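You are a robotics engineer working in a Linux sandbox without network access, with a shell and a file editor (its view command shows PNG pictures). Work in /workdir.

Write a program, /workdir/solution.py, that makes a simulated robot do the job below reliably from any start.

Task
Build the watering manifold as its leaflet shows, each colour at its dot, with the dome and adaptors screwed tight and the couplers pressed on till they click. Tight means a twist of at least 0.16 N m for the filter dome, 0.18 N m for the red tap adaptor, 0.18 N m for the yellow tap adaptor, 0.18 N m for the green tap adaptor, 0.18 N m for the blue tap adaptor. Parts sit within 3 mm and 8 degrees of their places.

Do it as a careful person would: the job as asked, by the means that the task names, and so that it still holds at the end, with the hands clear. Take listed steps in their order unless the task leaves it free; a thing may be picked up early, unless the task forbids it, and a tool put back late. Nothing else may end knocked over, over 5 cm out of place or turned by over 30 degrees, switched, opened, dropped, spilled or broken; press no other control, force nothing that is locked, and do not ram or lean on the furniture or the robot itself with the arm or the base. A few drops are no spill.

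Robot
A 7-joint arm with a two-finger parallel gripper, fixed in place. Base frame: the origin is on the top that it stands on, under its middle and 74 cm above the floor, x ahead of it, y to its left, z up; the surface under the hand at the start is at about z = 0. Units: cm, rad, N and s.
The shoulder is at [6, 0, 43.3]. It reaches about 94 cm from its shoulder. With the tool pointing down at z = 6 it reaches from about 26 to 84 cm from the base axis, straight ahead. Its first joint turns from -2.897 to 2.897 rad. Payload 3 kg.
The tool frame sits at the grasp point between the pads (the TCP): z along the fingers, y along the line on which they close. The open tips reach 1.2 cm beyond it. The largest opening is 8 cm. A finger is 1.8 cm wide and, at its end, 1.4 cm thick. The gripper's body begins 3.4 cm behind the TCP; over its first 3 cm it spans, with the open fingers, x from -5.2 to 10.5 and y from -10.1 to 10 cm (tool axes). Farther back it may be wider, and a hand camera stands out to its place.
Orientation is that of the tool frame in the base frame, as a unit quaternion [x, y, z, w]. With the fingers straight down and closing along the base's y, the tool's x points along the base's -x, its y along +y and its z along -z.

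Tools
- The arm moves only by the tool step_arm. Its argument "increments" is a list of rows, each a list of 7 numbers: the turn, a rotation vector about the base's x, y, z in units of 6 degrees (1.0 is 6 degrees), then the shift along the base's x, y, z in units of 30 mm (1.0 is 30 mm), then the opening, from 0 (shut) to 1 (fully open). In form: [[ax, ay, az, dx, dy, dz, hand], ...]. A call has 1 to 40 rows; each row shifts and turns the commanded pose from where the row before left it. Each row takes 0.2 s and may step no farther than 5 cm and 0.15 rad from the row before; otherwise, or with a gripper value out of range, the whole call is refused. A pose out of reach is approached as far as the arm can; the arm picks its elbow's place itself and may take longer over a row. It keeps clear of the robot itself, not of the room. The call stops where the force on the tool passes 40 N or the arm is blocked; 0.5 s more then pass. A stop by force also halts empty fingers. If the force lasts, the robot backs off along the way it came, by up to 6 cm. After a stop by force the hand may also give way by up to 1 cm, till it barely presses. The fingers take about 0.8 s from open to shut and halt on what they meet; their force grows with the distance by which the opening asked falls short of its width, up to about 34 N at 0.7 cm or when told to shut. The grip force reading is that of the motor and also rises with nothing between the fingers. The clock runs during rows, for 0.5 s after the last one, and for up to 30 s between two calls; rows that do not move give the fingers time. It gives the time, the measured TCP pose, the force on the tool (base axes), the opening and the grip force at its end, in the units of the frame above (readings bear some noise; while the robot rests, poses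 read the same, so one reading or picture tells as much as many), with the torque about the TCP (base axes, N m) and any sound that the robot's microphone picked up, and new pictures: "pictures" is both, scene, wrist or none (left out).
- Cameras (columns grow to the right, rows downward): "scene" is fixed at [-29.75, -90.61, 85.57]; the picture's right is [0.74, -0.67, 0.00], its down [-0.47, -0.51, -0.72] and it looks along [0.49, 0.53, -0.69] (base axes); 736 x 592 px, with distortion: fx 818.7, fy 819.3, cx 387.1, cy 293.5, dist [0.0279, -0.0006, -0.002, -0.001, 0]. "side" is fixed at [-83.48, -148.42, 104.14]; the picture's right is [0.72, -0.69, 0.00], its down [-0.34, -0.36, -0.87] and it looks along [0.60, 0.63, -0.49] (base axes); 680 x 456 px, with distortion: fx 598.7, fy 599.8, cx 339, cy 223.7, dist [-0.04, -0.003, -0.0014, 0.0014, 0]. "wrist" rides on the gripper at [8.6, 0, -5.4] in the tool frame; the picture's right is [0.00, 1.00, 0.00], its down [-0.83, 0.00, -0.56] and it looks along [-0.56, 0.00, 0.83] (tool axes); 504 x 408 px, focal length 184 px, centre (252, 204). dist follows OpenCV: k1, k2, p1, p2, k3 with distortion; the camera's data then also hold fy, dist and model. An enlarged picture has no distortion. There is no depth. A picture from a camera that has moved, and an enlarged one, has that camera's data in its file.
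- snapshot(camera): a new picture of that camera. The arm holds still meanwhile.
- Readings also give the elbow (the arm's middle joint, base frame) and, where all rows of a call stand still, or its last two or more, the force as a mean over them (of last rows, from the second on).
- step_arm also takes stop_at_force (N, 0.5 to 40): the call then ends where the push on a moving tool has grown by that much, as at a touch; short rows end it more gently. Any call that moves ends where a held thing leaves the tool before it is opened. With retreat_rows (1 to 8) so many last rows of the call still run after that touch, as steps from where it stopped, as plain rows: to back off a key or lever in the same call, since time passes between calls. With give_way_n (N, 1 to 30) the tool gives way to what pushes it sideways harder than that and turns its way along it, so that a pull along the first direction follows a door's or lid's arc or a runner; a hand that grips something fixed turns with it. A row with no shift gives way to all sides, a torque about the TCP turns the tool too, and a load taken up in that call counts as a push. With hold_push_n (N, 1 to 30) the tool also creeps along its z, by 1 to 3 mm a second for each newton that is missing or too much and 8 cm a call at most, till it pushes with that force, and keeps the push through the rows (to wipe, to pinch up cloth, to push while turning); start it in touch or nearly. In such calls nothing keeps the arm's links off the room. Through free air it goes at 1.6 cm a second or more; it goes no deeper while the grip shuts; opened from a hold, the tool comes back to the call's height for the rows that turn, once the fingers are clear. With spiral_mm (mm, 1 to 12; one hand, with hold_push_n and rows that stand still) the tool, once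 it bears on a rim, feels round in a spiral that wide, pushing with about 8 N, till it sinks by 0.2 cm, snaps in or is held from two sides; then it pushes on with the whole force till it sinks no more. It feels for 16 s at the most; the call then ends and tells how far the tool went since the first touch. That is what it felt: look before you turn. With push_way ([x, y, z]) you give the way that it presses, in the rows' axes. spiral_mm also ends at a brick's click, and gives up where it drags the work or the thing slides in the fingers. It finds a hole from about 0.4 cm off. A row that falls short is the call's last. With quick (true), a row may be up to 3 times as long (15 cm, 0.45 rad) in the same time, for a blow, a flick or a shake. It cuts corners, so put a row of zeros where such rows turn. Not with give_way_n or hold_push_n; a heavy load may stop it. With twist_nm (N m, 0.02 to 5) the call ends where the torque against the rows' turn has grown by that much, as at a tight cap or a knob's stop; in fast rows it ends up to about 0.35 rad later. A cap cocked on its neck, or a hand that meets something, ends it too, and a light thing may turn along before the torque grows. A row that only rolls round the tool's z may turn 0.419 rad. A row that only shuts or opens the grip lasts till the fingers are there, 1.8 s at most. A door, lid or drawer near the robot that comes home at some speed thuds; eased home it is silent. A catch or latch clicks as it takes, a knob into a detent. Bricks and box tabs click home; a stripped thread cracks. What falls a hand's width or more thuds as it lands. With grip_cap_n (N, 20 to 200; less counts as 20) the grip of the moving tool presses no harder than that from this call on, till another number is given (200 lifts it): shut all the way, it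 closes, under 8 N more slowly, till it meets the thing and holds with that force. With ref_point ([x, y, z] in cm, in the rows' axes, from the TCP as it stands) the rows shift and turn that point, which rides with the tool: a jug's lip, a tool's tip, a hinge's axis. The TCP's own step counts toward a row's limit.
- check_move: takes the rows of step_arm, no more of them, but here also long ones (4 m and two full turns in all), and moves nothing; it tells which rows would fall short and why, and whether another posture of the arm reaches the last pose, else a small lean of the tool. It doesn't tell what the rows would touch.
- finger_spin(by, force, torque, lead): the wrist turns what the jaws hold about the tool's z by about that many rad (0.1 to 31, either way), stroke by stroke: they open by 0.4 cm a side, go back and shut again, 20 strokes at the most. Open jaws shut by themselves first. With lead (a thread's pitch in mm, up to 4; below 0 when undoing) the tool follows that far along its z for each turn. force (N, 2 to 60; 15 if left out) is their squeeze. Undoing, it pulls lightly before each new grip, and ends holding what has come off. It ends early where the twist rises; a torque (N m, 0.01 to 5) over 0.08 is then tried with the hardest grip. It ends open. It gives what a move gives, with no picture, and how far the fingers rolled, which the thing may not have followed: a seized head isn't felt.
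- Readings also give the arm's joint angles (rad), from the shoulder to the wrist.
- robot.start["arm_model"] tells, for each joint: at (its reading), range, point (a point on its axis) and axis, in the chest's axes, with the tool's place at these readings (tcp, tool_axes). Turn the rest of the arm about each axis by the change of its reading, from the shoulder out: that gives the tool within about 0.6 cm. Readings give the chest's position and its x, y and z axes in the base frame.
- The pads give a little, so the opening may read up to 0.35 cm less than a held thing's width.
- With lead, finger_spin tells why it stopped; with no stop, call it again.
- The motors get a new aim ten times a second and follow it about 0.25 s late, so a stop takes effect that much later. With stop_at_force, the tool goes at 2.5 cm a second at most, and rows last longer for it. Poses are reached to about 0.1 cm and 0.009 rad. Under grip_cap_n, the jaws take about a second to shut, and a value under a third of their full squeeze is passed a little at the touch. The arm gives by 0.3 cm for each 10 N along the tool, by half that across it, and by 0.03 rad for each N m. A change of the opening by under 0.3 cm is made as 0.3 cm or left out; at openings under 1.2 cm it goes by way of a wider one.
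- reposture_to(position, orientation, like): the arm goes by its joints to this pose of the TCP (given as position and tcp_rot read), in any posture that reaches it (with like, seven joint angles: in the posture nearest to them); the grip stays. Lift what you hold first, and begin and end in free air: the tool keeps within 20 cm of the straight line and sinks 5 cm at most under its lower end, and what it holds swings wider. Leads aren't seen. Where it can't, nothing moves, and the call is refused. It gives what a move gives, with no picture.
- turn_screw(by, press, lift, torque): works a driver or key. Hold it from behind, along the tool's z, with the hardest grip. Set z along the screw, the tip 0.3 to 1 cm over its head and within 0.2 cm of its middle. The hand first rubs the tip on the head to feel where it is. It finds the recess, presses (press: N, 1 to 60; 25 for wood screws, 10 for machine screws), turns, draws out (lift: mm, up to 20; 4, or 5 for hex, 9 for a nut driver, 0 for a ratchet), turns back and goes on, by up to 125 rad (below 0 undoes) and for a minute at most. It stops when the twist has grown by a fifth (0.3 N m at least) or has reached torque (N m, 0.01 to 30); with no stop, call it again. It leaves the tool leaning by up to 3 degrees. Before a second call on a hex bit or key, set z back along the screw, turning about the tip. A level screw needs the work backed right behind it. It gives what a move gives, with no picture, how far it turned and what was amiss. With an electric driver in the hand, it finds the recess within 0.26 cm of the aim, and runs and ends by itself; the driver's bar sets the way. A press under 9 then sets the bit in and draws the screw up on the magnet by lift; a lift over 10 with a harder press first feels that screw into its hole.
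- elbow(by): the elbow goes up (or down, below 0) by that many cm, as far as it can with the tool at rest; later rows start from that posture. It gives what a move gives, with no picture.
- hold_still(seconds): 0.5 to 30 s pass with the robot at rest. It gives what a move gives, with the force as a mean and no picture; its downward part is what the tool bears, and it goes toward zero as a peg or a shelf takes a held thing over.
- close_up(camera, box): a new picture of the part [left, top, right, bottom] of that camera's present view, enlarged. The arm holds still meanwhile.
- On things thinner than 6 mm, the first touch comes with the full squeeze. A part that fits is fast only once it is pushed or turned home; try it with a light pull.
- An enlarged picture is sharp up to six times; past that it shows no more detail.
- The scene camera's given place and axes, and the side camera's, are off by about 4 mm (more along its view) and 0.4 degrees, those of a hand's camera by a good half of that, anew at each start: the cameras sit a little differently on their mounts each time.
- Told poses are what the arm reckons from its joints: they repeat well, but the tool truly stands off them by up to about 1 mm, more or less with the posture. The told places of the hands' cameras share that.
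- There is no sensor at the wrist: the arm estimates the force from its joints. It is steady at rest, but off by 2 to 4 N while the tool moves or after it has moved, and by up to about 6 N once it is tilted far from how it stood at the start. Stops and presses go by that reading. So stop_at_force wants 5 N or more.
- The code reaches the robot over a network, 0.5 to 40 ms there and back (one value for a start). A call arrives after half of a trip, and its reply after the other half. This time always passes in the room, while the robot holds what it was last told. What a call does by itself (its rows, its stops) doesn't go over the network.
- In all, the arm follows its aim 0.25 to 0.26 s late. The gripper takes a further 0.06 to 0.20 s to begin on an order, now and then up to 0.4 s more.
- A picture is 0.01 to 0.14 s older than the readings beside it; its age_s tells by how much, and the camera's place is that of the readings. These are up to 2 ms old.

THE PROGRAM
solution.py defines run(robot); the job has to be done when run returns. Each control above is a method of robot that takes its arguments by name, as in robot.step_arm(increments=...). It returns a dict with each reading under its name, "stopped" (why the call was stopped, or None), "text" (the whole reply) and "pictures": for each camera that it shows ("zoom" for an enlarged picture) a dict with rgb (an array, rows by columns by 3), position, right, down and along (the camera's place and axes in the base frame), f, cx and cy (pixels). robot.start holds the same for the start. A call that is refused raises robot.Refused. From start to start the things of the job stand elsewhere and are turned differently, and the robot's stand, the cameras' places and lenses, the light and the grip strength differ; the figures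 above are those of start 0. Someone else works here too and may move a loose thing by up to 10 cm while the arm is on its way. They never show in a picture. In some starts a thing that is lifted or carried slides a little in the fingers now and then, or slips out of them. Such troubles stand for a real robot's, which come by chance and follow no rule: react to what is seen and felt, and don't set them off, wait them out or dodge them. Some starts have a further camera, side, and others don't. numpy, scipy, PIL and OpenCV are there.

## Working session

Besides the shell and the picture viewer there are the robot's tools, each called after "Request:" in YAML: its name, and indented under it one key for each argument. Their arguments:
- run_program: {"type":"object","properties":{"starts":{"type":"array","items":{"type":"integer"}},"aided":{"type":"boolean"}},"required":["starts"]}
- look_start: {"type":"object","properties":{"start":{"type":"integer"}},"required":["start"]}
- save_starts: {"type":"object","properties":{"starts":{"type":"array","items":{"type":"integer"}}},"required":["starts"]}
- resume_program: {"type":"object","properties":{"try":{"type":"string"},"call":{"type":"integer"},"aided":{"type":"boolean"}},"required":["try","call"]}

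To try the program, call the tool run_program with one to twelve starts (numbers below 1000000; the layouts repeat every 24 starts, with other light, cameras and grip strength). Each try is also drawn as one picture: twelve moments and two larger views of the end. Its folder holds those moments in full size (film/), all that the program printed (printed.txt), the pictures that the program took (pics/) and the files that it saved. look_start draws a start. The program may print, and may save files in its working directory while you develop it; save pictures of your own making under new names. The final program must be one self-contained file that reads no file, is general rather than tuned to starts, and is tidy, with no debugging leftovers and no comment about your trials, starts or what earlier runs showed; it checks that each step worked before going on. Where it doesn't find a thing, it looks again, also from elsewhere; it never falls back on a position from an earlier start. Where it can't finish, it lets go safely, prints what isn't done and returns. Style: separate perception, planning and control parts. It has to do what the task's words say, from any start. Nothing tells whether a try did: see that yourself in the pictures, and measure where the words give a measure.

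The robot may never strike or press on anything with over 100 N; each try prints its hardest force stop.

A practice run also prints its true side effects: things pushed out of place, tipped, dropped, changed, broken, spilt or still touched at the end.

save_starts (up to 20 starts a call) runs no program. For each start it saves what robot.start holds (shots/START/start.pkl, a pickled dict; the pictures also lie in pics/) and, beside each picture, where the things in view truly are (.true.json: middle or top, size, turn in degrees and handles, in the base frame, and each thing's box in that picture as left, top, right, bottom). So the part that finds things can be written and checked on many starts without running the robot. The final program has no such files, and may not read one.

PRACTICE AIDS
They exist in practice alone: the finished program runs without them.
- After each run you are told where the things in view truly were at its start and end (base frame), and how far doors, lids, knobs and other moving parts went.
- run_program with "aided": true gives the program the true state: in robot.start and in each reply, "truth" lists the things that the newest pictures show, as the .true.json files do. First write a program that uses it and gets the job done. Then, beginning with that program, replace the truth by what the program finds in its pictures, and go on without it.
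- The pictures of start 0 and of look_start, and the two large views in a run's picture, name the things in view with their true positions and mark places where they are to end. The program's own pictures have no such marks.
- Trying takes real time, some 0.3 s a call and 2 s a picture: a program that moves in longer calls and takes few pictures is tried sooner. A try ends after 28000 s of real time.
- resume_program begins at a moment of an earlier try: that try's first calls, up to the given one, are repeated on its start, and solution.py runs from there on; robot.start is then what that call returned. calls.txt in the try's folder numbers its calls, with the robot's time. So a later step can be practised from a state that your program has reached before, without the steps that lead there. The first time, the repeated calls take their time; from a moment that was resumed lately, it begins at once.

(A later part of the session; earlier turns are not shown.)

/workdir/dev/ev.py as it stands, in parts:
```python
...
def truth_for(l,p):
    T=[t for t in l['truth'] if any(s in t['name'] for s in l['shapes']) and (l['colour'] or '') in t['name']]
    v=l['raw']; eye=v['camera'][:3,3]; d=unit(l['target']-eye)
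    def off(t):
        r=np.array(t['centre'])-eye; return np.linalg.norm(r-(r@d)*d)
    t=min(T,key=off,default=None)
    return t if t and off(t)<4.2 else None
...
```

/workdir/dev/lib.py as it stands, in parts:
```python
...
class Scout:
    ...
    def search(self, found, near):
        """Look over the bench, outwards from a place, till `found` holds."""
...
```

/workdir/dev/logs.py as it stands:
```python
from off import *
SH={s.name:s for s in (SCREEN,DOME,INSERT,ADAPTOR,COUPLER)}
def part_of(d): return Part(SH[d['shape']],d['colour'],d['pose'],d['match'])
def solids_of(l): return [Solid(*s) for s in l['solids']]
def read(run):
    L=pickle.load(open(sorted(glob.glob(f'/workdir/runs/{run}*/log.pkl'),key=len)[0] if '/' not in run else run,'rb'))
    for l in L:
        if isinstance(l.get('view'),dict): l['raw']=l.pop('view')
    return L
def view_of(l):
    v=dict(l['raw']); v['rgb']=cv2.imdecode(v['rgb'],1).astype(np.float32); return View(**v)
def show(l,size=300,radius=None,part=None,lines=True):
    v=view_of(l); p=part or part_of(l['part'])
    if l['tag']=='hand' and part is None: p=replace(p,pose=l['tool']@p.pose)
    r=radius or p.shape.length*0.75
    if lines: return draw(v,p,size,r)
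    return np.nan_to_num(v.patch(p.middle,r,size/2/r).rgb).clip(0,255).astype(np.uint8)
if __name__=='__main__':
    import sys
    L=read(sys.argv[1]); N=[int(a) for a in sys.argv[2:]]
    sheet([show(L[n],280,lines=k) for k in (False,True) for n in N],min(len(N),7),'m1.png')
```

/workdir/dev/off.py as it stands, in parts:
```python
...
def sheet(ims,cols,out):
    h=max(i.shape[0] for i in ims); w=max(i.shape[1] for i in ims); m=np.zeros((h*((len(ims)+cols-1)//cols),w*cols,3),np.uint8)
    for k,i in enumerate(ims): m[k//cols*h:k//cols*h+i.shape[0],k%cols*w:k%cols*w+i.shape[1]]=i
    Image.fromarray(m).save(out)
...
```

Request:
run_program:
  starts: [96,97,98,99,100,101,102,105,106,108]
  aided: true

```text
start 96: the program ran to its end; ended at 1769 s after 1194 calls; force stops 0; side effects: none; picture: runs/028_start96/film.png
truly, at the start (base frame, cm): watering manifold middle [39.4, -32.4, 3.8], turned -86.0 degrees; filter screen middle [25.7, -15.6, 3.0], turned 25.0 degrees; flow insert middle [26.9, -32.4, 1.3], turned 58.0 degrees; flow insert middle [21.5, -39.1, 1.3], turned 56.0 degrees; flow insert middle [24.3, -46.5, 1.3], turned 107.0 degrees; flow insert middle [42.0, -67.6, 1.3], turned -173.0 degrees; filter dome middle [47.3, -5.7, 2.4], turned -158.0 degrees; red tap adaptor middle [35.7, -3.8, 1.6], turned 82.0 degrees; red hose coupler middle [19.0, -59.6, 3.0], turned 155.0 degrees; yellow tap adaptor middle [10.1, -31.7, 1.6], turned -35.0 degrees; yellow hose coupler middle [27.5, -39.0, 1.5], turned 120.0 degrees; green tap adaptor middle [17.9, -5.1, 1.6], turned 34.0 degrees; green hose coupler middle [28.8, -74.2, 1.5], turned -102.0 degrees; blue tap adaptor middle [25.5, -23.2, 1.6], turned -151.0 degrees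; blue hose coupler middle [16.7, -44.6, 1.5], turned 91.0 degrees; leaflet middle [57.9, -34.8, 13.3], turned -90.0 degrees
truly, at the end (base frame, cm): watering manifold middle [39.4, -32.2, 3.8], turned -86.0 degrees; filter screen middle [38.6, -18.7, 9.0], turned -157.0 degrees; flow insert middle [39.0, -26.2, 7.5], turned 148.0 degrees; flow insert middle [39.5, -32.7, 7.5], turned 115.0 degrees; flow insert middle [39.9, -39.2, 7.5], turned -178.0 degrees; flow insert middle [40.3, -45.7, 7.5], turned -144.0 degrees; filter dome middle [38.6, -18.7, 9.5], turned -132.0 degrees; red tap adaptor middle [39.1, -26.2, 8.9], turned -38.0 degrees; red hose coupler middle [39.1, -26.2, 12.1], turned -175.0 degrees; yellow tap adaptor middle [39.5, -32.7, 8.9], turned -105.0 degrees; yellow hose coupler middle [39.5, -32.7, 12.1], turned 32.0 degrees; green tap adaptor middle [39.9, -39.2, 8.9], turned -107.0 degrees; green hose coupler middle [39.9, -39.2, 12.1], turned 73.0 degrees; blue tap adaptor middle [40.3, -45.7, 8.9], turned -138.0 degrees; blue hose coupler middle [40.3, -45.7, 12.1], turned -31.0 degrees; leaflet middle [57.9, -34.8, 13.3], turned -90.0 degrees
The manifold is built.

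start 97: the program ran to its end; ended at 1261 s after 821 calls; force stops 0; side effects: none; picture: runs/028_start97/film.png
truly, at the start (base frame, cm): watering manifold middle [36.0, 40.4, 3.8], turned 1.0 degrees; filter screen middle [22.8, 16.4, 3.0], turned 77.0 degrees; flow insert middle [54.3, 23.5, 1.3], turned -13.0 degrees; flow insert middle [74.4, 39.2, 1.3], turned -43.0 degrees; flow insert middle [63.8, 43.9, 1.3], turned 89.0 degrees; flow insert middle [37.6, 29.7, 1.3], turned 63.0 degrees; filter dome middle [9.9, 39.4, 2.4], turned 70.0 degrees; red tap adaptor middle [-0.9, 27.6, 1.6], turned -113.0 degrees; red hose coupler middle [62.6, 17.2, 1.5], turned 155.0 degrees; yellow tap adaptor middle [26.6, 27.3, 1.6], turned -153.0 degrees; yellow hose coupler middle [35.1, 18.6, 1.5], turned -114.0 degrees; green tap adaptor middle [8.0, 26.2, 1.6], turned -159.0 degrees; green hose coupler middle [72.8, 21.7, 1.5], turned 56.0 degrees; blue tap adaptor middle [28.9, 17.3, 1.6], turned -80.0 degrees; blue hose coupler middle [46.0, 27.6, 1.5], turned -47.0 degrees; insert block middle [61.3, 34.5, 0.9], turned 0.0 degrees
truly, at the end (base frame, cm): watering manifold middle [35.9, 40.4, 3.8], turned 0.0 degrees; filter screen middle [22.4, 40.4, 9.0], turned -58.0 degrees; flow insert middle [36.4, 40.5, 7.5], turned 15.0 degrees; flow insert middle [49.4, 40.5, 7.5], turned -8.0 degrees; flow insert middle [42.9, 40.5, 7.6], turned 104.0 degrees; flow insert middle [30.0, 40.4, 7.5], turned 168.0 degrees; filter dome middle [22.4, 40.4, 9.5], turned -72.0 degrees; red tap adaptor middle [29.9, 40.4, 8.9], turned 38.0 degrees; red hose coupler middle [62.6, 17.2, 1.5], turned 155.0 degrees; yellow tap adaptor middle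 [36.4, 40.4, 8.9], turned 15.0 degrees; yellow hose coupler middle [35.1, 18.6, 1.5], turned -114.0 degrees; green tap adaptor middle [21.5, 47.3, 1.9], turned 65.0 degrees; green hose coupler middle [72.8, 21.7, 1.5], turned 56.0 degrees; blue tap adaptor middle [49.4, 40.5, 8.9], turned 35.0 degrees; blue hose coupler middle [46.0, 27.6, 1.5], turned -47.0 degrees; leaflet middle [34.8, 57.9, 13.3], turned 0.0 degrees
Stopped, because green tap adaptor: the part cannot be grasped. Not done: green tap adaptor, red hose coupler, yellow hose coupler, green hose coupler, blue hose coupler.

start 98: the program ran to its end; ended at 1600 s after 1039 calls; force stops 0; side effects: none; picture: runs/028_start98/film.png
truly, at the start (base frame, cm): watering manifold middle [40.2, -36.0, 3.8], turned -92.0 degrees; filter screen middle [29.5, -23.2, 3.0], turned -6.0 degrees; flow insert middle [12.5, -67.9, 1.3], turned 147.0 degrees; flow insert middle [54.2, -65.5, 1.3], turned 117.0 degrees; flow insert middle [29.4, -38.9, 1.3], turned 28.0 degrees; flow insert middle [46.3, -61.4, 1.3], turned 96.0 degrees; filter dome middle [48.7, 3.2, 2.4], turned -71.0 degrees; red tap adaptor middle [24.2, -5.3, 1.6], turned 90.0 degrees; red hose coupler middle [14.5, -52.7, 1.5], turned -163.0 degrees; yellow tap adaptor middle [15.5, -21.5, 1.6], turned 116.0 degrees; yellow hose coupler middle [20.3, -42.8, 1.5], turned -32.0 degrees; green tap adaptor middle [28.8, 4.8, 1.6], turned -149.0 degrees; green hose coupler middle [24.0, -62.5, 1.5], turned 108.0 degrees; blue tap adaptor middle [42.0, -10.6, 1.6], turned 146.0 degrees; blue hose coupler middle [27.7, -47.8, 1.5], turned -86.0 degrees; leaflet middle [57.9, -34.8, 13.3], turned -90.0 degrees
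truly, at the end (base frame, cm): watering manifold middle [40.2, -36.0, 3.8], turned -92.0 degrees; filter screen middle [40.7, -22.6, 9.0], turned -49.0 degrees; flow insert middle [39.9, -43.0, 7.6], turned 103.0 degrees; flow insert middle [39.7, -49.5, 7.5], turned -77.0 degrees; flow insert middle [40.5, -30.0, 7.5], turned 12.0 degrees; flow insert middle [40.2, -36.5, 7.5], turned 112.0 degrees; filter dome middle [40.7, -22.5, 9.5], turned -101.0 degrees; red tap adaptor middle [40.4, -30.0, 8.9], turned -74.0 degrees; red hose coupler middle [14.5, -52.7, 1.5], turned -163.0 degrees; yellow tap adaptor middle [40.2, -36.5, 8.9], turned -116.0 degrees; yellow hose coupler middle [20.3, -42.8, 1.5], turned -32.0 degrees; green tap adaptor middle [47.1, -39.3, 1.8], turned 180.0 degrees; green hose coupler middle [24.0, -62.5, 1.5], turned 108.0 degrees; blue tap adaptor middle [39.6, -49.5, 8.9], turned -178.0 degrees; blue hose coupler middle [27.4, -48.0, 1.5], turned -175.0 degrees; leaflet middle [57.9, -34.8, 13.3], turned -90.0 degrees
Stopped, because green tap adaptor: the part cannot be grasped. Not done: green tap adaptor, red hose coupler, yellow hose coupler, green hose coupler, blue hose coupler.

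start 99: the program ran to its end; ended at 3600 s after 1734 calls; force stops 1, the hardest at 45 N; side effects: mf coupler yellow is still touched; picture: runs/028_start99/film.png
truly, at the start (base frame, cm): watering manifold middle [40.1, 3.0, 3.8], turned -90.0 degrees; filter screen middle [13.3, 40.8, 3.0], turned -97.0 degrees; flow insert middle [30.4, 6.7, 1.3], turned -43.0 degrees; flow insert middle [11.7, -31.2, 1.3], turned 79.0 degrees; flow insert middle [21.1, -28.5, 1.3], turned -29.0 degrees; flow insert middle [50.1, -19.1, 1.3], turned 143.0 degrees; filter dome middle [39.1, 46.1, 2.4], turned 119.0 degrees; red tap adaptor middle [21.7, 23.9, 2.5], turned -176.0 degrees; red hose coupler middle [22.6, -20.7, 1.5], turned -25.0 degrees; yellow tap adaptor middle [28.5, 15.4, 1.6], turned 75.0 degrees; yellow hose coupler middle [24.5, -3.8, 1.5], turned -33.0 degrees; green tap adaptor middle [23.7, 40.5, 1.6], turned -136.0 degrees; green hose coupler middle [28.9, -31.7, 1.5], turned -92.0 degrees; blue tap adaptor middle [10.6, 25.6, 1.6], turned 33.0 degrees; blue hose coupler middle [23.5, -10.9, 1.5], turned 162.0 degrees; leaflet middle [56.9, 6.2, 13.3], turned -90.0 degrees
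truly, at the end (base frame, cm): watering manifold middle [40.2, 2.9, 3.8], turned -91.0 degrees; filter screen middle [40.4, 16.4, 9.0], turned 160.0 degrees; flow insert middle [40.3, 8.9, 7.5], turned -76.0 degrees; flow insert middle [40.0, -10.6, 7.5], turned 137.0 degrees; flow insert middle [40.1, -4.1, 7.5], turned 75.0 degrees; flow insert middle [40.2, 2.4, 7.5], turned -154.0 degrees; filter dome middle [40.4, 16.4, 9.5], turned -177.0 degrees; red tap adaptor middle [40.3, 8.9, 8.9], turned 18.0 degrees; red hose coupler middle [40.3, 8.9, 12.1], turned -164.0 degrees; yellow tap adaptor middle [40.2, 2.4, 8.9], turned 106.0 degrees; yellow hose coupler middle [43.5, 15.6, 24.8], turned 168.0 degrees; green tap adaptor middle [40.0, -4.1, 8.9], turned -77.0 degrees; green hose coupler middle [40.0, -4.1, 12.1], turned 70.0 degrees; blue tap adaptor middle [39.9, -10.6, 8.9], turned -167.0 degrees; blue hose coupler middle [39.9, -10.6, 12.1], turned -110.0 degrees; leaflet middle [56.9, 6.2, 13.3], turned -90.0 degrees
truly, parts that move: rubbish wheelie bin lid turns from 0 (shut) to 110 (open) degrees: -0 at the start, -0 to -0 on the way, -0 at the end
       ~~~^^^^^^^^
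  File "solution.py", line 1762, in travel
    self.follow(planner.way(self.joints, joints, round(self.width, 1), load), longest_turn, longest_shift)
    ~~~~~~~~~~~^^^^^^^^^^^^^^^^^^^^^^^^^^^^^^^^^^^^^^^^^^^^^^^^^^^^^^^^^^^^^^^^^^^^^^^^^^^^^^^^^^^^^^^^^^^
  File "solution.py", line 2400, in follow
    return _follow(s,way,a,b)
  File "solution.py", line 1722, in follow
    stopped = self.go_by_joints(*leg)
  File "solution.py", line 2407, in leg
    return _leg(s,a,b)
  File "solution.py", line 1730, in go_by_joints
    return self.note(self.robot.reposture_to(
           ~~~~~~~~~^^^^^^^^^^^^^^^^^^^^^^^^^
        position=tool[:3, 3].tolist(), like=goal.tolist(),
        ^^^^^^^^^^^^^^^^^^^^^^^^^^^^^^^^^^^^^^^^^^^^^^^^^^
        orientation=Rotation.from_matrix(tool[:3, :3]).as_quat().tolist()), tool)
        ^^^^^^^^^^^^^^^^^^^^^^^^^^^^^^^^^^^^^^^^^^^^^^^^^^^^^^^^^^^^^^^^^^^^^^^^^
  File "solution.py", line 2320, in new
    if after: after(r,*a,**k)
              ~~~~~^^^^^^^^^^
  File "solution.py", line 2366, in a_note
    if reply['time_s']>LIMIT: raise KeyError('time guard')
                              ^^^^^^^^^^^^^^^^^^^^^^^^^^^^
KeyError: 'time guard'

start 100: the program ran to its end; ended at 1794 s after 1202 calls; force stops 0; side effects: none; picture: runs/028_start100/film.png
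truly, at the start (base frame, cm): watering manifold middle [46.5, -8.7, 3.8], turned -141.0 degrees; filter screen middle [58.9, 22.7, 3.0], turned 29.0 degrees; flow insert middle [29.5, -22.3, 1.3], turned 3.0 degrees; flow insert middle [33.5, 0.6, 1.3], turned 135.0 degrees; flow insert middle [9.0, -31.0, 1.3], turned 25.0 degrees; flow insert middle [4.9, -35.4, 1.3], turned 58.0 degrees; filter dome middle [63.0, 15.7, 2.4], turned 73.0 degrees; red tap adaptor middle [49.9, 14.1, 1.6], turned 50.0 degrees; red hose coupler middle [17.0, -6.3, 1.5], turned 167.0 degrees; yellow tap adaptor middle [30.9, 10.1, 1.6], turned 49.0 degrees; yellow hose coupler middle [23.5, -11.3, 1.5], turned -64.0 degrees; green tap adaptor middle [45.9, 20.8, 1.6], turned -84.0 degrees; green hose coupler middle [5.6, -19.4, 1.5], turned -167.0 degrees; blue tap adaptor middle [38.5, 10.5, 2.5], turned 122.0 degrees; blue hose coupler middle [14.9, -15.8, 1.5], turned 77.0 degrees; leaflet middle [56.4, -25.5, 13.3], turned -135.0 degrees
truly, at the end (base frame, cm): watering manifold middle [46.4, -8.7, 3.8], turned -141.0 degrees; filter screen middle [56.9, -0.3, 9.0], turned -44.0 degrees; flow insert middle [46.1, -9.1, 7.5], turned -30.0 degrees; flow insert middle [51.1, -5.0, 7.5], turned 180.0 degrees; flow insert middle [41.0, -13.2, 7.5], turned 98.0 degrees; flow insert middle [36.0, -17.3, 7.5], turned 131.0 degrees; filter dome middle [56.9, -0.2, 9.5], turned 160.0 degrees; red tap adaptor middle [51.1, -5.0, 8.9], turned 136.0 degrees; red hose coupler middle [51.1, -5.0, 12.1], turned 165.0 degrees; yellow tap adaptor middle [46.0, -9.0, 8.9], turned -2.0 degrees; yellow hose coupler middle [46.0, -9.0, 12.1], turned 44.0 degrees; green tap adaptor middle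 [41.0, -13.1, 8.9], turned -15.0 degrees; green hose coupler middle [41.0, -13.1, 12.1], turned 91.0 degrees; blue tap adaptor middle [35.9, -17.2, 8.9], turned -30.0 degrees; blue hose coupler middle [35.9, -17.2, 12.1], turned -157.0 degrees; leaflet middle [56.4, -25.5, 13.3], turned -135.0 degrees
The manifold is built.

start 101: the program ran to its end; ended at 2095 s after 1455 calls; force stops 0; side effects: none; picture: runs/028_start101/film.png
truly, at the start (base frame, cm): watering manifold middle [39.5, 37.3, 3.8], turned -90.0 degrees; filter screen middle [29.9, 68.5, 3.0], turned 33.0 degrees; flow insert middle [23.4, -5.6, 1.3], turned -149.0 degrees; flow insert middle [56.7, 9.1, 1.3], turned 123.0 degrees; flow insert middle [43.0, 5.7, 1.3], turned -118.0 degrees; flow insert middle [27.5, 36.6, 1.3], turned -63.0 degrees; filter dome middle [43.9, 69.4, 2.4], turned 4.0 degrees; red tap adaptor middle [17.7, 60.5, 1.6], turned -74.0 degrees; red hose coupler middle [18.5, 0.8, 1.5], turned 127.0 degrees; yellow tap adaptor middle [23.6, 42.9, 1.6], turned 16.0 degrees; yellow hose coupler middle [24.7, 28.6, 1.5], turned -30.0 degrees; green tap adaptor middle [10.6, 60.4, 2.5], turned 179.0 degrees; green hose coupler middle [40.2, -3.9, 1.5], turned -171.0 degrees; blue tap adaptor middle [34.5, 59.5, 1.6], turned 168.0 degrees; blue hose coupler middle [20.4, 20.8, 1.5], turned 72.0 degrees; leaflet middle [57.3, 34.9, 13.3], turned -91.0 degrees
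truly, at the end (base frame, cm): watering manifold middle [39.6, 37.3, 3.8], turned -90.0 degrees; filter screen middle [39.6, 50.9, 9.0], turned -88.0 degrees; flow insert middle [39.6, 30.3, 7.5], turned 15.0 degrees; flow insert middle [39.6, 43.3, 7.5], turned -123.0 degrees; filter dome middle [39.6, 50.8, 9.5], turned -86.0 degrees; red tap adaptor middle [39.6, 43.3, 8.9], turned 173.0 degrees; red hose coupler middle [39.6, 43.3, 12.1], turned 165.0 degrees; yellow tap adaptor middle [39.6, 36.8, 8.9], turned -161.0 degrees; yellow hose coupler middle [39.6, 36.8, 12.1], turned 67.0 degrees; green tap adaptor middle [39.6, 30.3, 8.9], turned 164.0 degrees; green hose coupler middle [39.6, 30.3, 12.1], turned -75.0 degrees; blue tap adaptor middle [39.6, 23.8, 8.9], turned 50.0 degrees; blue hose coupler middle [39.6, 23.8, 12.1], turned -150.0 degrees; leaflet middle [57.3, 34.9, 13.3], turned -91.0 degrees; insert block middle [34.5, 8.7, 0.9], turned -90.0 degrees
The manifold is built.

start 102: the program ran to its end; ended at 1074 s after 659 calls; force stops 0; side effects: none; picture: runs/028_start102/film.png
truly, at the start (base frame, cm): watering manifold middle [38.6, -18.1, 3.8], turned -134.0 degrees; filter screen middle [57.6, 18.4, 3.0], turned -143.0 degrees; flow insert middle [14.6, -23.0, 1.3], turned 89.0 degrees; flow insert middle [2.0, -46.9, 1.3], turned -98.0 degrees; flow insert middle [22.5, -12.1, 1.3], turned 147.0 degrees; flow insert middle [10.0, -43.0, 1.3], turned 45.0 degrees; filter dome middle [57.8, 2.8, 2.4], turned 99.0 degrees; red tap adaptor middle [35.6, 17.0, 1.6], turned 154.0 degrees; red hose coupler middle [7.9, -18.5, 1.5], turned -94.0 degrees; yellow tap adaptor middle [38.6, 4.7, 1.6], turned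 -46.0 degrees; yellow hose coupler middle [32.2, -3.5, 1.5], turned -19.0 degrees; green tap adaptor middle [41.2, 23.7, 1.6], turned 70.0 degrees; green hose coupler middle [3.5, -26.2, 3.0], turned 155.0 degrees; blue tap adaptor middle [48.1, 5.2, 1.6], turned 21.0 degrees; blue hose coupler middle [17.0, -16.1, 1.5], turned 56.0 degrees; leaflet middle [51.7, -30.2, 13.3], turned -135.0 degrees
truly, at the end (base frame, cm): watering manifold middle [38.6, -18.0, 3.8], turned -135.0 degrees; filter screen middle [48.0, -8.5, 9.0], turned 40.0 degrees; flow insert middle [42.8, -13.8, 7.6], turned -91.0 degrees; flow insert middle [34.8, -32.0, 1.0], turned -78.0 degrees; flow insert middle [13.5, -2.0, 1.1], turned 44.0 degrees; flow insert middle [38.3, -18.4, 7.6], turned 108.0 degrees; filter dome middle [48.0, -8.4, 9.5], turned -162.0 degrees; red tap adaptor middle [35.6, 17.0, 1.6], turned 154.0 degrees; red hose coupler middle [7.9, -18.5, 1.5], turned -94.0 degrees; yellow tap adaptor middle [38.6, 4.7, 1.6], turned -46.0 degrees; yellow hose coupler middle [32.2, -3.5, 1.5], turned -19.0 degrees; green tap adaptor middle [41.2, 23.7, 1.6], turned 70.0 degrees; green hose coupler middle [3.5, -26.2, 3.0], turned 155.0 degrees; blue tap adaptor middle [48.1, 5.2, 1.6], turned 21.0 degrees; blue hose coupler middle [17.0, -16.1, 1.5], turned 56.0 degrees; leaflet middle [51.7, -30.2, 13.3], turned -135.0 degrees
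truly, parts that move: rubbish wheelie bin lid turns from 0 (shut) to 110 (open) degrees: -0 at the start, -0 to -0 on the way, -0 at the end
Stopped, because outlet 3 flow insert: the part cannot be grasped. Not done: outlet 3 flow insert, outlet 4 flow insert, red tap adaptor, yellow tap adaptor, green tap adaptor, blue tap adaptor, red hose coupler, yellow hose coupler, green hose coupler, blue hose coupler.

start 105: the program ran to its end; ended at 3601 s after 1955 calls; force stops 1, the hardest at 40 N; side effects: none; picture: runs/028_start105/film.png
truly, at the start (base frame, cm): watering manifold middle [38.7, -29.6, 3.8], turned -87.0 degrees; filter screen middle [23.6, -29.8, 3.0], turned -167.0 degrees; flow insert middle [17.3, -68.3, 1.3], turned 7.0 degrees; flow insert middle [51.5, -67.1, 1.3], turned 57.0 degrees; flow insert middle [27.1, -53.7, 1.3], turned 34.0 degrees; flow insert middle [22.5, -59.1, 1.3], turned -136.0 degrees; filter dome middle [29.0, 0.4, 2.4], turned -163.0 degrees; red tap adaptor middle [6.7, -22.1, 1.6], turned -57.0 degrees; red hose coupler middle [16.2, -53.7, 3.0], turned -175.0 degrees; yellow tap adaptor middle [15.7, -20.1, 1.6], turned 37.0 degrees; yellow hose coupler middle [22.2, -36.3, 1.5], turned 96.0 degrees; green tap adaptor middle [18.9, -2.1, 1.6], turned -83.0 degrees; green hose coupler middle [11.1, -61.7, 3.0], turned 173.0 degrees; blue tap adaptor middle [27.3, -22.4, 1.6], turned -28.0 degrees; blue hose coupler middle [21.7, -49.4, 3.0], turned 167.0 degrees; leaflet middle [57.9, -34.8, 13.3], turned -90.0 degrees
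truly, at the end (base frame, cm): watering manifold middle [38.6, -29.5, 3.8], turned -88.0 degrees; filter screen middle [38.1, -16.0, 9.0], turned -153.0 degrees; flow insert middle [38.9, -36.5, 7.5], turned 36.0 degrees; flow insert middle [38.7, -30.0, 7.5], turned 13.0 degrees; flow insert middle [38.4, -23.5, 7.5], turned 49.0 degrees; flow insert middle [39.1, -43.0, 7.6], turned 74.0 degrees; filter dome middle [38.1, -16.0, 9.5], turned 141.0 degrees; red tap adaptor middle [38.4, -23.5, 8.9], turned -89.0 degrees; red hose coupler middle [16.2, -53.7, 3.0], turned -175.0 degrees; yellow tap adaptor middle [38.6, -30.0, 8.9], turned -50.0 degrees; yellow hose coupler middle [18.9, -33.4, 3.0], turned -45.0 degrees; green tap adaptor middle [38.8, -36.5, 8.9], turned -48.0 degrees; green hose coupler middle [11.1, -61.7, 3.0], turned 173.0 degrees; blue tap adaptor middle [44.9, 22.3, 1.5], turned -17.0 degrees; blue hose coupler middle [11.4, -38.4, 3.0], turned 147.0 degrees; leaflet middle [57.9, -34.8, 13.3], turned -90.0 degrees
       ~~~^^^^^^^^
  File "solution.py", line 1762, in travel
    self.follow(planner.way(self.joints, joints, round(self.width, 1), load), longest_turn, longest_shift)
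    ~~~~~~~~~~~^^^^^^^^^^^^^^^^^^^^^^^^^^^^^^^^^^^^^^^^^^^^^^^^^^^^^^^^^^^^^^^^^^^^^^^^^^^^^^^^^^^^^^^^^^^
  File "solution.py", line 2400, in follow
    return _follow(s,way,a,b)
  File "solution.py", line 1722, in follow
    stopped = self.go_by_joints(*leg)
  File "solution.py", line 2407, in leg
    return _leg(s,a,b)
  File "solution.py", line 1730, in go_by_joints
    return self.note(self.robot.reposture_to(
           ~~~~~~~~~^^^^^^^^^^^^^^^^^^^^^^^^^
        position=tool[:3, 3].tolist(), like=goal.tolist(),
        ^^^^^^^^^^^^^^^^^^^^^^^^^^^^^^^^^^^^^^^^^^^^^^^^^^
        orientation=Rotation.from_matrix(tool[:3, :3]).as_quat().tolist()), tool)
        ^^^^^^^^^^^^^^^^^^^^^^^^^^^^^^^^^^^^^^^^^^^^^^^^^^^^^^^^^^^^^^^^^^^^^^^^^
  File "solution.py", line 2320, in new
    if after: after(r,*a,**k)
              ~~~~~^^^^^^^^^^
  File "solution.py", line 2366, in a_note
    if reply['time_s']>LIMIT: raise KeyError('time guard')
                              ^^^^^^^^^^^^^^^^^^^^^^^^^^^^
KeyError: 'time guard'

start 106: the program ran to its end; ended at 2467 s after 1526 calls; force stops 0; side effects: none; picture: runs/028_start106/film.png
truly, at the start (base frame, cm): watering manifold middle [55.3, -1.5, 3.8], turned -138.0 degrees; filter screen middle [58.5, 20.5, 3.0], turned 14.0 degrees; flow insert middle [49.4, 9.2, 1.3], turned 153.0 degrees; flow insert middle [27.5, 4.9, 1.3], turned -41.0 degrees; flow insert middle [39.4, -31.5, 1.3], turned -1.0 degrees; flow insert middle [32.6, -27.2, 1.3], turned 161.0 degrees; filter dome middle [74.3, 19.7, 2.4], turned 84.0 degrees; red tap adaptor middle [58.9, 29.7, 1.6], turned 129.0 degrees; red hose coupler middle [21.6, -14.9, 1.5], turned -44.0 degrees; yellow tap adaptor middle [39.3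, 21.3, 1.6], turned -153.0 degrees; yellow hose coupler middle [36.7, -0.9, 3.0], turned 107.0 degrees; green tap adaptor middle [53.3, 41.8, 1.6], turned -121.0 degrees; green hose coupler middle [16.2, -25.5, 1.5], turned 70.0 degrees; blue tap adaptor middle [53.3, 27.7, 1.6], turned -40.0 degrees; blue hose coupler middle [25.6, -7.4, 1.5], turned 167.0 degrees; leaflet middle [65.8, -16.0, 13.3], turned -135.0 degrees
truly, at the end (base frame, cm): watering manifold middle [55.2, -1.5, 3.8], turned -138.0 degrees; filter screen middle [65.2, 7.5, 9.0], turned 49.0 degrees; flow insert middle [59.6, 2.6, 7.5], turned 105.0 degrees; flow insert middle [54.9, -1.9, 7.5], turned 50.0 degrees; flow insert middle [45.3, -10.7, 7.5], turned 13.0 degrees; flow insert middle [50.1, -6.3, 7.5], turned -155.0 degrees; filter dome middle [65.2, 7.6, 9.5], turned -118.0 degrees; red tap adaptor middle [59.7, 2.5, 8.9], turned -46.0 degrees; red hose coupler middle [59.7, 2.5, 12.1], turned 5.0 degrees; yellow tap adaptor middle [54.9, -1.9, 8.9], turned -45.0 degrees; yellow hose coupler middle [54.9, -1.9, 12.1], turned 121.0 degrees; green tap adaptor middle [50.0, -6.2, 8.9], turned -97.0 degrees; green hose coupler middle [43.4, -25.3, 1.5], turned 38.0 degrees; blue tap adaptor middle [45.2, -10.6, 8.9], turned 3.0 degrees; blue hose coupler middle [45.2, -10.6, 12.1], turned 24.0 degrees; leaflet middle [65.8, -16.0, 13.3], turned -135.0 degrees
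Stopped, because green hose coupler: the part cannot be grasped. Not done: green hose coupler.

start 108: the program ran to its end; ended at 1809 s after 1211 calls; force stops 0; side effects: none; picture: runs/028_start108/film.png
truly, at the start (base frame, cm): watering manifold middle [35.9, -38.3, 3.8], turned -178.0 degrees; filter screen middle [57.0, -12.1, 3.0], turned -161.0 degrees; flow insert middle [3.8, -42.9, 1.3], turned -10.0 degrees; flow insert middle [27.3, -27.7, 1.3], turned 124.0 degrees; flow insert middle [10.7, -45.6, 1.3], turned 32.0 degrees; flow insert middle [-3.6, -38.1, 1.3], turned 8.0 degrees; filter dome middle [68.1, -29.5, 2.4], turned 89.0 degrees; red tap adaptor middle [60.3, -21.5, 1.6], turned 56.0 degrees; red hose coupler middle [17.8, -16.3, 1.5], turned -175.0 degrees; yellow tap adaptor middle [38.9, -16.0, 1.6], turned -37.0 degrees; yellow hose coupler middle [30.0, -14.7, 1.5], turned 134.0 degrees; green tap adaptor middle [77.3, -27.2, 1.6], turned 15.0 degrees; green hose coupler middle [5.7, -23.4, 1.5], turned 105.0 degrees; blue tap adaptor middle [45.0, -24.3, 2.5], turned 105.0 degrees; blue hose coupler middle [19.8, -24.1, 3.0], turned 85.0 degrees; insert block middle [8.7, -34.5, 0.9], turned -180.0 degrees
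truly, at the end (base frame, cm): watering manifold middle [35.9, -38.2, 3.8], turned -179.0 degrees; filter screen middle [49.4, -38.0, 9.0], turned 18.0 degrees; flow insert middle [28.9, -38.4, 7.5], turned -5.0 degrees; flow insert middle [41.9, -38.2, 7.7], turned -6.0 degrees; flow insert middle [35.4, -38.3, 7.5], turned 76.0 degrees; filter dome middle [49.4, -38.1, 9.5], turned -61.0 degrees; red tap adaptor middle [41.9, -38.2, 9.0], turned 121.0 degrees; red hose coupler middle [41.9, -38.2, 12.3], turned -48.0 degrees; yellow tap adaptor middle [35.4, -38.2, 8.9], turned -48.0 degrees; yellow hose coupler middle [35.4, -38.2, 12.1], turned -103.0 degrees; green tap adaptor middle [28.9, -38.3, 8.9], turned 175.0 degrees; green hose coupler middle [28.9, -38.3, 12.1], turned -39.0 degrees; blue tap adaptor middle [22.4, -38.4, 8.9], turned -5.0 degrees; blue hose coupler middle [22.4, -38.4, 12.1], turned 146.0 degrees; insert block middle [8.7, -34.5, 0.9], turned -180.0 degrees; leaflet middle [38.4, -57.0, 13.3], turned 180.0 degrees
The manifold is built.
```

```bash
cd /workdir/dev; for d in ../runs/028*; do echo "$(basename $d) drops $(grep -c DROP $d/trace.txt) high $(grep DROP $d/trace.txt | awk '{z=$NF; gsub("]","",z); if (z+0>12) n++} END {print n+0}') slips $(grep slipped $d/trace.txt | grep -vc test) $(grep ' bench' $d/trace.txt | cut -c1-110) $(tail -1 $d/trace.txt)"; done; grep -n "SEAT outlet 1" -A28 ../runs/028_start108/trace.txt | cut -c1-150 | head -60
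```

```text
028_start100 drops 3 high 3 slips 0   28.5   bench [ 50.08 -19.52] -135.1 [] 1793.7 real 2732 s
028_start101 drops 8 high 1 slips 3   27.3   bench [47.95 34.95] -91.9 [] 2094.9 real 2988 s
028_start102 drops 4 high 4 slips 1   27.7   bench [ 45.17 -24.11] -135.4 [(array([-0.15,  0.67]), -135.0)] 1074.4 real 1772 s
028_start105 drops 5 high 3 slips 0   28.6   bench [ 48.34 -35.02] -90.3 [] 3600.8 real 5097 s
028_start106 drops 6 high 3 slips 3   29.9   bench [ 58.31 -10.57] -135.2 [] 2466.6 real 3620 s
028_start108 drops 7 high 4 slips 0   30.2   bench [ 38.51 -47.45] 179.7 [] 1809.2 real 2613 s
028_start96 drops 4 high 1 slips 0   27.1   bench [ 48.37 -34.79] -90.1 [] 1769.3 real 2759 s
028_start97 drops 1 high 1 slips 0   30.0   bench [34.66 48.75] -0.4 [] 1261.0 real 2038 s
028_start98 drops 4 high 1 slips 5   27.3   bench [ 49.29 -34.99] -92.0 [] 1600.1 real 2414 s
028_start99 drops 9 high 7 slips 0   28.5   bench [48.34  6.58] -92.3 [(array([-0.94, -0.01]), -90.0)] 3600.3 real 5312 s
51: 312.1 SEAT outlet 1 flow insert
52- 312.1  move  insert [ 27.25 -27.72   1.25] t0 m0.53 open 4.2 skew 0 z [ 0.  0. -1.] cost 0.6
53- 316.5   #34 identify  insert [ 27.36 -27.63   1.25] t0 m0.70 d16 err [ 0.06  0.07 -0.05] tilt 0 dyaw -0
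54- 324.3  picked w 1.15
55- 324.3   carry legs 5 vias 0 z [ 9.46 17.64]
56- 327.3   DROP flow insert None [ 35.19 -35.69  13.31]
57- 330.5 TROUBLE in travel : the part slipped out of the fingers (test) | tool [ 35.18 -35.68  13.3 ] w 0.0
58- 332.3  look round [ 35.18 -35.68  13.3 ]
59- 334.3   #35 overview 11 spots
60- 334.3   #36 identify yellow coupler [ 12.14 -37.79   1.54] t115 m-0.06 d39 err [-17.86 -23.09   0.04] tilt 90 dyaw 92
61- 334.3   #37 identify yellow coupler [ 13.   -31.17   3.34] t115 m-0.14 d41 err [-17.   -16.47   1.84] tilt 90 dyaw 45
62- 334.3   #38 identify yellow coupler [ 12.07 -31.72   3.34] t115 m-0.21 d44 err [-17.93 -17.02   1.84] tilt 90 dyaw 60
63- 334.3   #39 identify yellow coupler [ 13.02 -36.57   3.34] t115 m-0.09 d42 err [-16.98 -21.87   1.84] tilt 90 dyaw 60
64- 334.3   #40 identify yellow coupler [ 12.33 -36.49   3.34] t115 m-0.17 d45 err [-17.67 -21.79   1.84] tilt 90 dyaw 59
65- 334.3   #41 identify  insert [ 31.78 -33.81   2.75] t0 m0.70 d30 err [0.08 0.19 0.05] tilt 180 dyaw -0
66: 334.3 SEAT outlet 1 flow insert
67- 334.3  move  insert [ 31.78 -33.81   2.75] t0 m0.70 open 4.2 skew 0 z [ 0.  0. -1.] cost 1.3
68- 370.8   #42 identify  insert [ 31.77 -33.69   2.75] t0 m0.68 d16 err [0.07 0.31 0.05] tilt 180 dyaw -0
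69- 378.7  picked w 1.24
70- 378.7   carry legs 3 vias 0 z [10.96 17.64]
71- 383.1   manifold [ 35.96 -38.33  -0.01] -178.86 n 4 misfit 0.003
72- 383.1   #43 in hand thought [-0.02  0.    1.75] seen [0. 0. 0.] pitch -0.2 m0.31 w1.24 true [-0.17  0.05  0.07] tilt 180
73- 388.2   touch left 0.76 at [ 41.96 -38.13   9.6 ] lateral [-0.01  0.07]
74- 392.7   pressed [ 42.01 -38.15   9.58] 
75- 402.5   pressed [ 42.01 -38.16   9.03] 
76- 405.0   #44 on seat [-0.01  0.04  0.19] m0.56 true [-0.05 -0.09  0.21] tilt 180
77- 405.0 DONE outlet 1 flow insert
78- 405.0 SEAT outlet 2 flow insert
79- 405.0  move  insert [ 10.7  -45.56   1.25] t0 m0.69 open 4.2 skew 0 z [ 0.  0. -1.] cost 0.1
80- 412.6   #45 identify  insert [ 10.7  -45.5    1.25] t0 m0.68 d16 err [-0.    0.1  -0.05] tilt 0 dyaw -0
81- 420.5  picked w 1.18
82- 420.5   carry legs 9 vias 1 z [ 9.45  9.45 17.64]
83- 429.4   manifold [ 35.94 -38.3   -0.01] -178.82 n 4 misfit 0.010
84- 429.4   #46 in hand thought [0.01 0.   1.71] seen [0. 0. 0.] pitch 0.2 m0.40 w1.18 true [-0.05  0.12 -0.04] tilt 0
85- 433.4   touch left 0.82 at [ 35.44 -38.33   9.62] lateral [ 0.01 -0.01]
86- 437.2   pressed [ 35.44 -38.33   9.62] 
87- 448.1   pressed [ 35.42 -38.29   9.08] 
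88- 450.6   #47 on seat [ 0.04 -0.01  0.04] m0.73 true [ 0.06 -0.09  0.01] tilt 0
89- 450.6 DONE outlet 2 flow insert
90- 450.6 SEAT outlet 3 flow insert
91- 450.6  move  insert [  3.82 -42.86   1.25] t0 m0.71 open 4.2 skew 0 z [ 0.  0. -1.] cost 0.2
92- 456.0   #48 identify  insert [  3.83 -42.82   1.25] t0 m0.66 d16 err [ 0.03  0.08 -0.05] tilt 0 dyaw 0
93- 463.8  picked w 1.18
94- 463.8   carry legs 7 vias 0 z [ 9.48 17.64]
```

```bash
cd /workdir/dev; for k in 99 105; do echo == $k; grep "TROUBLE\|STOP\|REFUSED\|DONE\|DROP" ../runs/028_start$k/trace.txt | sed -e 's/TROUBLE in//' -e 's/the part slipped out of the fingers (test)/X/' | grep -v " X " | cut -c1-120 | tail -42; done
```

```text
== 99
 231.7   DROP filter screen None [26.94 34.2  15.26]
 311.0 DONE filter screen
 407.2  screw : the fingers do not find the part on its seat | tool [40.39 16.46 12.3 ] w 4.7
 514.9 DONE filter dome
 575.0 DONE outlet 1 flow insert
 645.9   STOP stopped in row 15: the force on the tool passed its limit at 45 N (the readings are from after the stop); 
 649.1 DONE outlet 2 flow insert
 690.8 DONE outlet 3 flow insert
 732.4 DONE outlet 4 flow insert
 760.9   DROP tap adaptor red [29.17 30.2  23.62]
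 834.9   DROP tap adaptor red [40.84 22.83 19.07]
1068.3 DONE red tap adaptor
1148.4   DROP tap adaptor yellow [32.37 28.77 21.04]
1235.2   DROP tap adaptor yellow [34.64 27.96 20.43]
1374.5 DONE yellow tap adaptor
1532.0 DONE green tap adaptor
1696.1 DONE blue tap adaptor
1796.7   DROP hose coupler red [ 40.1  -12.37  20.39]
1829.2   DROP hose coupler red [ 37.42 -26.78   6.52]
1896.9  travel : there is no free way for the arm | tool [ 18.14 -33.21   5.43] w 2.83
1896.9   DROP hose coupler red [ 18.14 -33.21   5.43]
2021.1   DROP hose coupler yellow [39.9   9.46 19.13]
2125.0  fill : the part is not home | tool [42.43  3.7  19.47] w 3.85
2145.6  reach_for : the part is not on its seat | tool [40.32  2.4  12.88] w 0.0
2244.9 DONE green hose coupler
2373.3 DONE blue hose coupler
2466.7 DONE red hose coupler
== 105
 294.4 DONE filter screen
 484.9 DONE filter dome
 502.1   DROP flow insert None [ 36.94 -37.45  14.86]
 602.9   DROP flow insert None [ 24.92 -34.72  13.53]
 694.8 DONE outlet 1 flow insert
 713.0   DROP flow insert None [ 34.93 -43.9   14.69]
 781.4   STOP stopped in row 1: the force on the tool passed its limit at 40 N (the readings are from after the stop); t
 810.9 DONE outlet 2 flow insert
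 855.2 DONE outlet 3 flow insert
1213.3  next_move : the part cannot be grasped | tool [ 19.28 -33.78   8.78] w 5.02
1225.0  next_move : the part cannot be grasped | tool [ 34.77 -44.58  24.23] w 5.02
1292.2 DONE outlet 4 flow insert
1446.1 DONE red tap adaptor
1504.5   DROP tap adaptor yellow [  5.04 -40.73   6.02]
1703.2 DONE yellow tap adaptor
1727.7   DROP tap adaptor green [36.32  7.13  4.81]
1756.3  next_move : the part cannot be grasped | tool [49.05 -4.76 22.34] w 5.33
1983.5  next_move : the part cannot be grasped | tool [ 32.07 -59.01  24.22] w 5.33
2022.4  pick : the hand met something on its way down | tool [ 26.6  -21.91   8.39] w 5.1
2045.7  pick : the hand met something on its way down | tool [ 26.43 -21.38   8.45] w 5.1
2070.8  pick : the hand met something on its way down | tool [ 26.08 -21.08   8.45] w 5.1
2366.3  next_move : the part cannot be grasped | tool [ 24.14 -39.67   8.59] w 5.15
2503.8  fetch : the part cannot be stood up | tool [27.39  8.98  8.86] w 5.15
2528.2  next_move : the part cannot be grasped | tool [48.67 -0.12 24.24] w 5.15
2594.9  pick : the hand met something on its way down | tool [ 24.21 -41.9    8.84] w 5.15
2621.1  pick : the hand met something on its way down | tool [ 25.36 -43.12   8.75] w 5.28
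2678.9  next_move : the part cannot be grasped | tool [ 42.57 -15.86  22.36] w 5.25
3030.7  next_move : the part is nowhere to be seen | tool [ 53.28 -72.24  32.87] w 5.15
3346.2  next_move : the part is nowhere to be seen | tool [  0.9  -75.4   24.24] w 5.17
3540.9 DONE green tap adaptor
```

```bash
cd /workdir/dev; cat > t53.py <<'EOF'
import glob,re
for f in sorted(glob.glob('/workdir/runs/02[3-8]_start*/trace.txt')):
    out=[];tilt=None
    for l in open(f):
        if ' move ' in l: top=('insert' in l and ' to ' not in l)
        m=re.search(r'identify  insert.* t(\d+) m.*d1\d err .* tilt (\d+)',l)
        if m: tilt=int(m[2]); got=int(m[1])
        if (' picked' in l or 'right hold' in l) and top: out.append(l.split('w ')[-1].strip()+('*' if tilt and tilt>170 else ''))
    print(f.split('/')[3],' '.join(out))
EOF
python t53.py | awk '{printf "%s | ", $0; if (NR%3==0) print ""}' | sed 's/_start/:/g'; cat > t54.py <<'EOF'
from ev import *
ims=[]
for f in sorted(glob.glob('/workdir/runs/02[3-8]*/log.pkl')):
    for n,l in enumerate(read(f)):
        if l['tag']=='identify' and l['part']['shape']=='flow insert' and l['part']['match']>0.4:
            t=truth_for(l,None)
            if t and t['tilt']>170: print(f.split('/')[3],n,'%.0f'%np.degrees(part_of(l['part']).tilt),'d%.0f'%np.linalg.norm(l['raw']['camera'][:3,3]-l['target'])); ims.append(show(l,280,lines=False))
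L=read('028_start108'); ims=ims[-5:]+[show(L[n],280,lines=False) for n in (34,45)]+[show(L[n],280,lines=False) for n in (43,46,44,47)]
sheet(ims,7,'m1.png')
EOF
echo; python t54.py
```

```text
023:1 1.19 1.19 1.19 1.15 | 023:2 1.19 1.19 1.19 | 023:3  | 
023:33 1.15 1.15 1.15 1.18 | 023:37  | 023:5 1.14 1.17 1.14 1.17 | 
023:6 1.19 1.19 1.19 1.16 1.19 | 023:8 1.2 1.2 1.15 1.15 | 024:3  | 
024:37  | 025:10 1.19 1.15 1.19 1.19 | 025:11 1.16 1.18 1.18 1.16 | 
025:2  | 025:3 1.16 1.15 1.19 1.19 | 025:37 1.2 1.16 1.2 1.16 | 
025:4 1.18 1.18 1.16 1.18 | 025:6 1.19 1.19 1.19 1.19 | 025:7 1.15 1.12 1.15 1.1 | 
026:12 1.15 1.18 1.18 1.18 | 026:13 1.18 1.16 1.18 1.16 | 026:2 1.19 1.19 1.19 1.15 | 
026:24 1.18 1.18 1.18 1.18 | 026:25 1.15 1.15 1.18 1.15 | 026:27 1.16 1.17 1.17 1.16 | 
026:30 1.19 1.19 1.19 1.15 | 026:31 1.16 1.16 1.19 1.16 | 026:49 1.16 1.16 1.19 1.19 | 
026:9 4.16 1.19 1.16 1.13 1.19 | 027:72 1.18 1.18 1.18 1.18 | 027:73 1.18 1.15 1.18 1.15 1.15 | 
027:75 1.19 1.19 1.16 1.16 1.19 1.19 | 027:76  | 027:77 1.15 1.18 1.18 1.18 | 
027:78 1.19 1.19 1.19 1.19 1.19 1.19 1.15 1.19 1.19 | 027:79 1.17 1.14 1.17 1.17 | 027:80 1.2 1.2 1.16 1.2 | 
027:82 1.16 1.16 1.16 1.19 1.19 1.19 1.16 | 027:83 1.15 1.15 1.18 1.18 1.18 1.15 1.15 | 028:100 1.17 1.14 1.14 1.17 | 
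028:101 1.18 1.18 1.18 1.18 1.18 1.15 | 028:102 1.19 1.15 1.15 1.15 1.12 | 028:105 1.17 1.17 1.17 1.17 1.14 1.14 1.17 | 
028:106 1.16 1.15 1.18 1.18 | 028:108 1.15 1.24* 1.18 1.18 1.15 1.15 | 028:96 1.18 1.18 1.18 1.18 | 
028:97 1.19 1.16 1.19 1.19 | 028:98 1.19 1.19 1.16 1.19 1.16 | 028:99 1.15 1.13 1.18 1.15 | 

028_start108 41 0 d30
028_start108 42 0 d16
```

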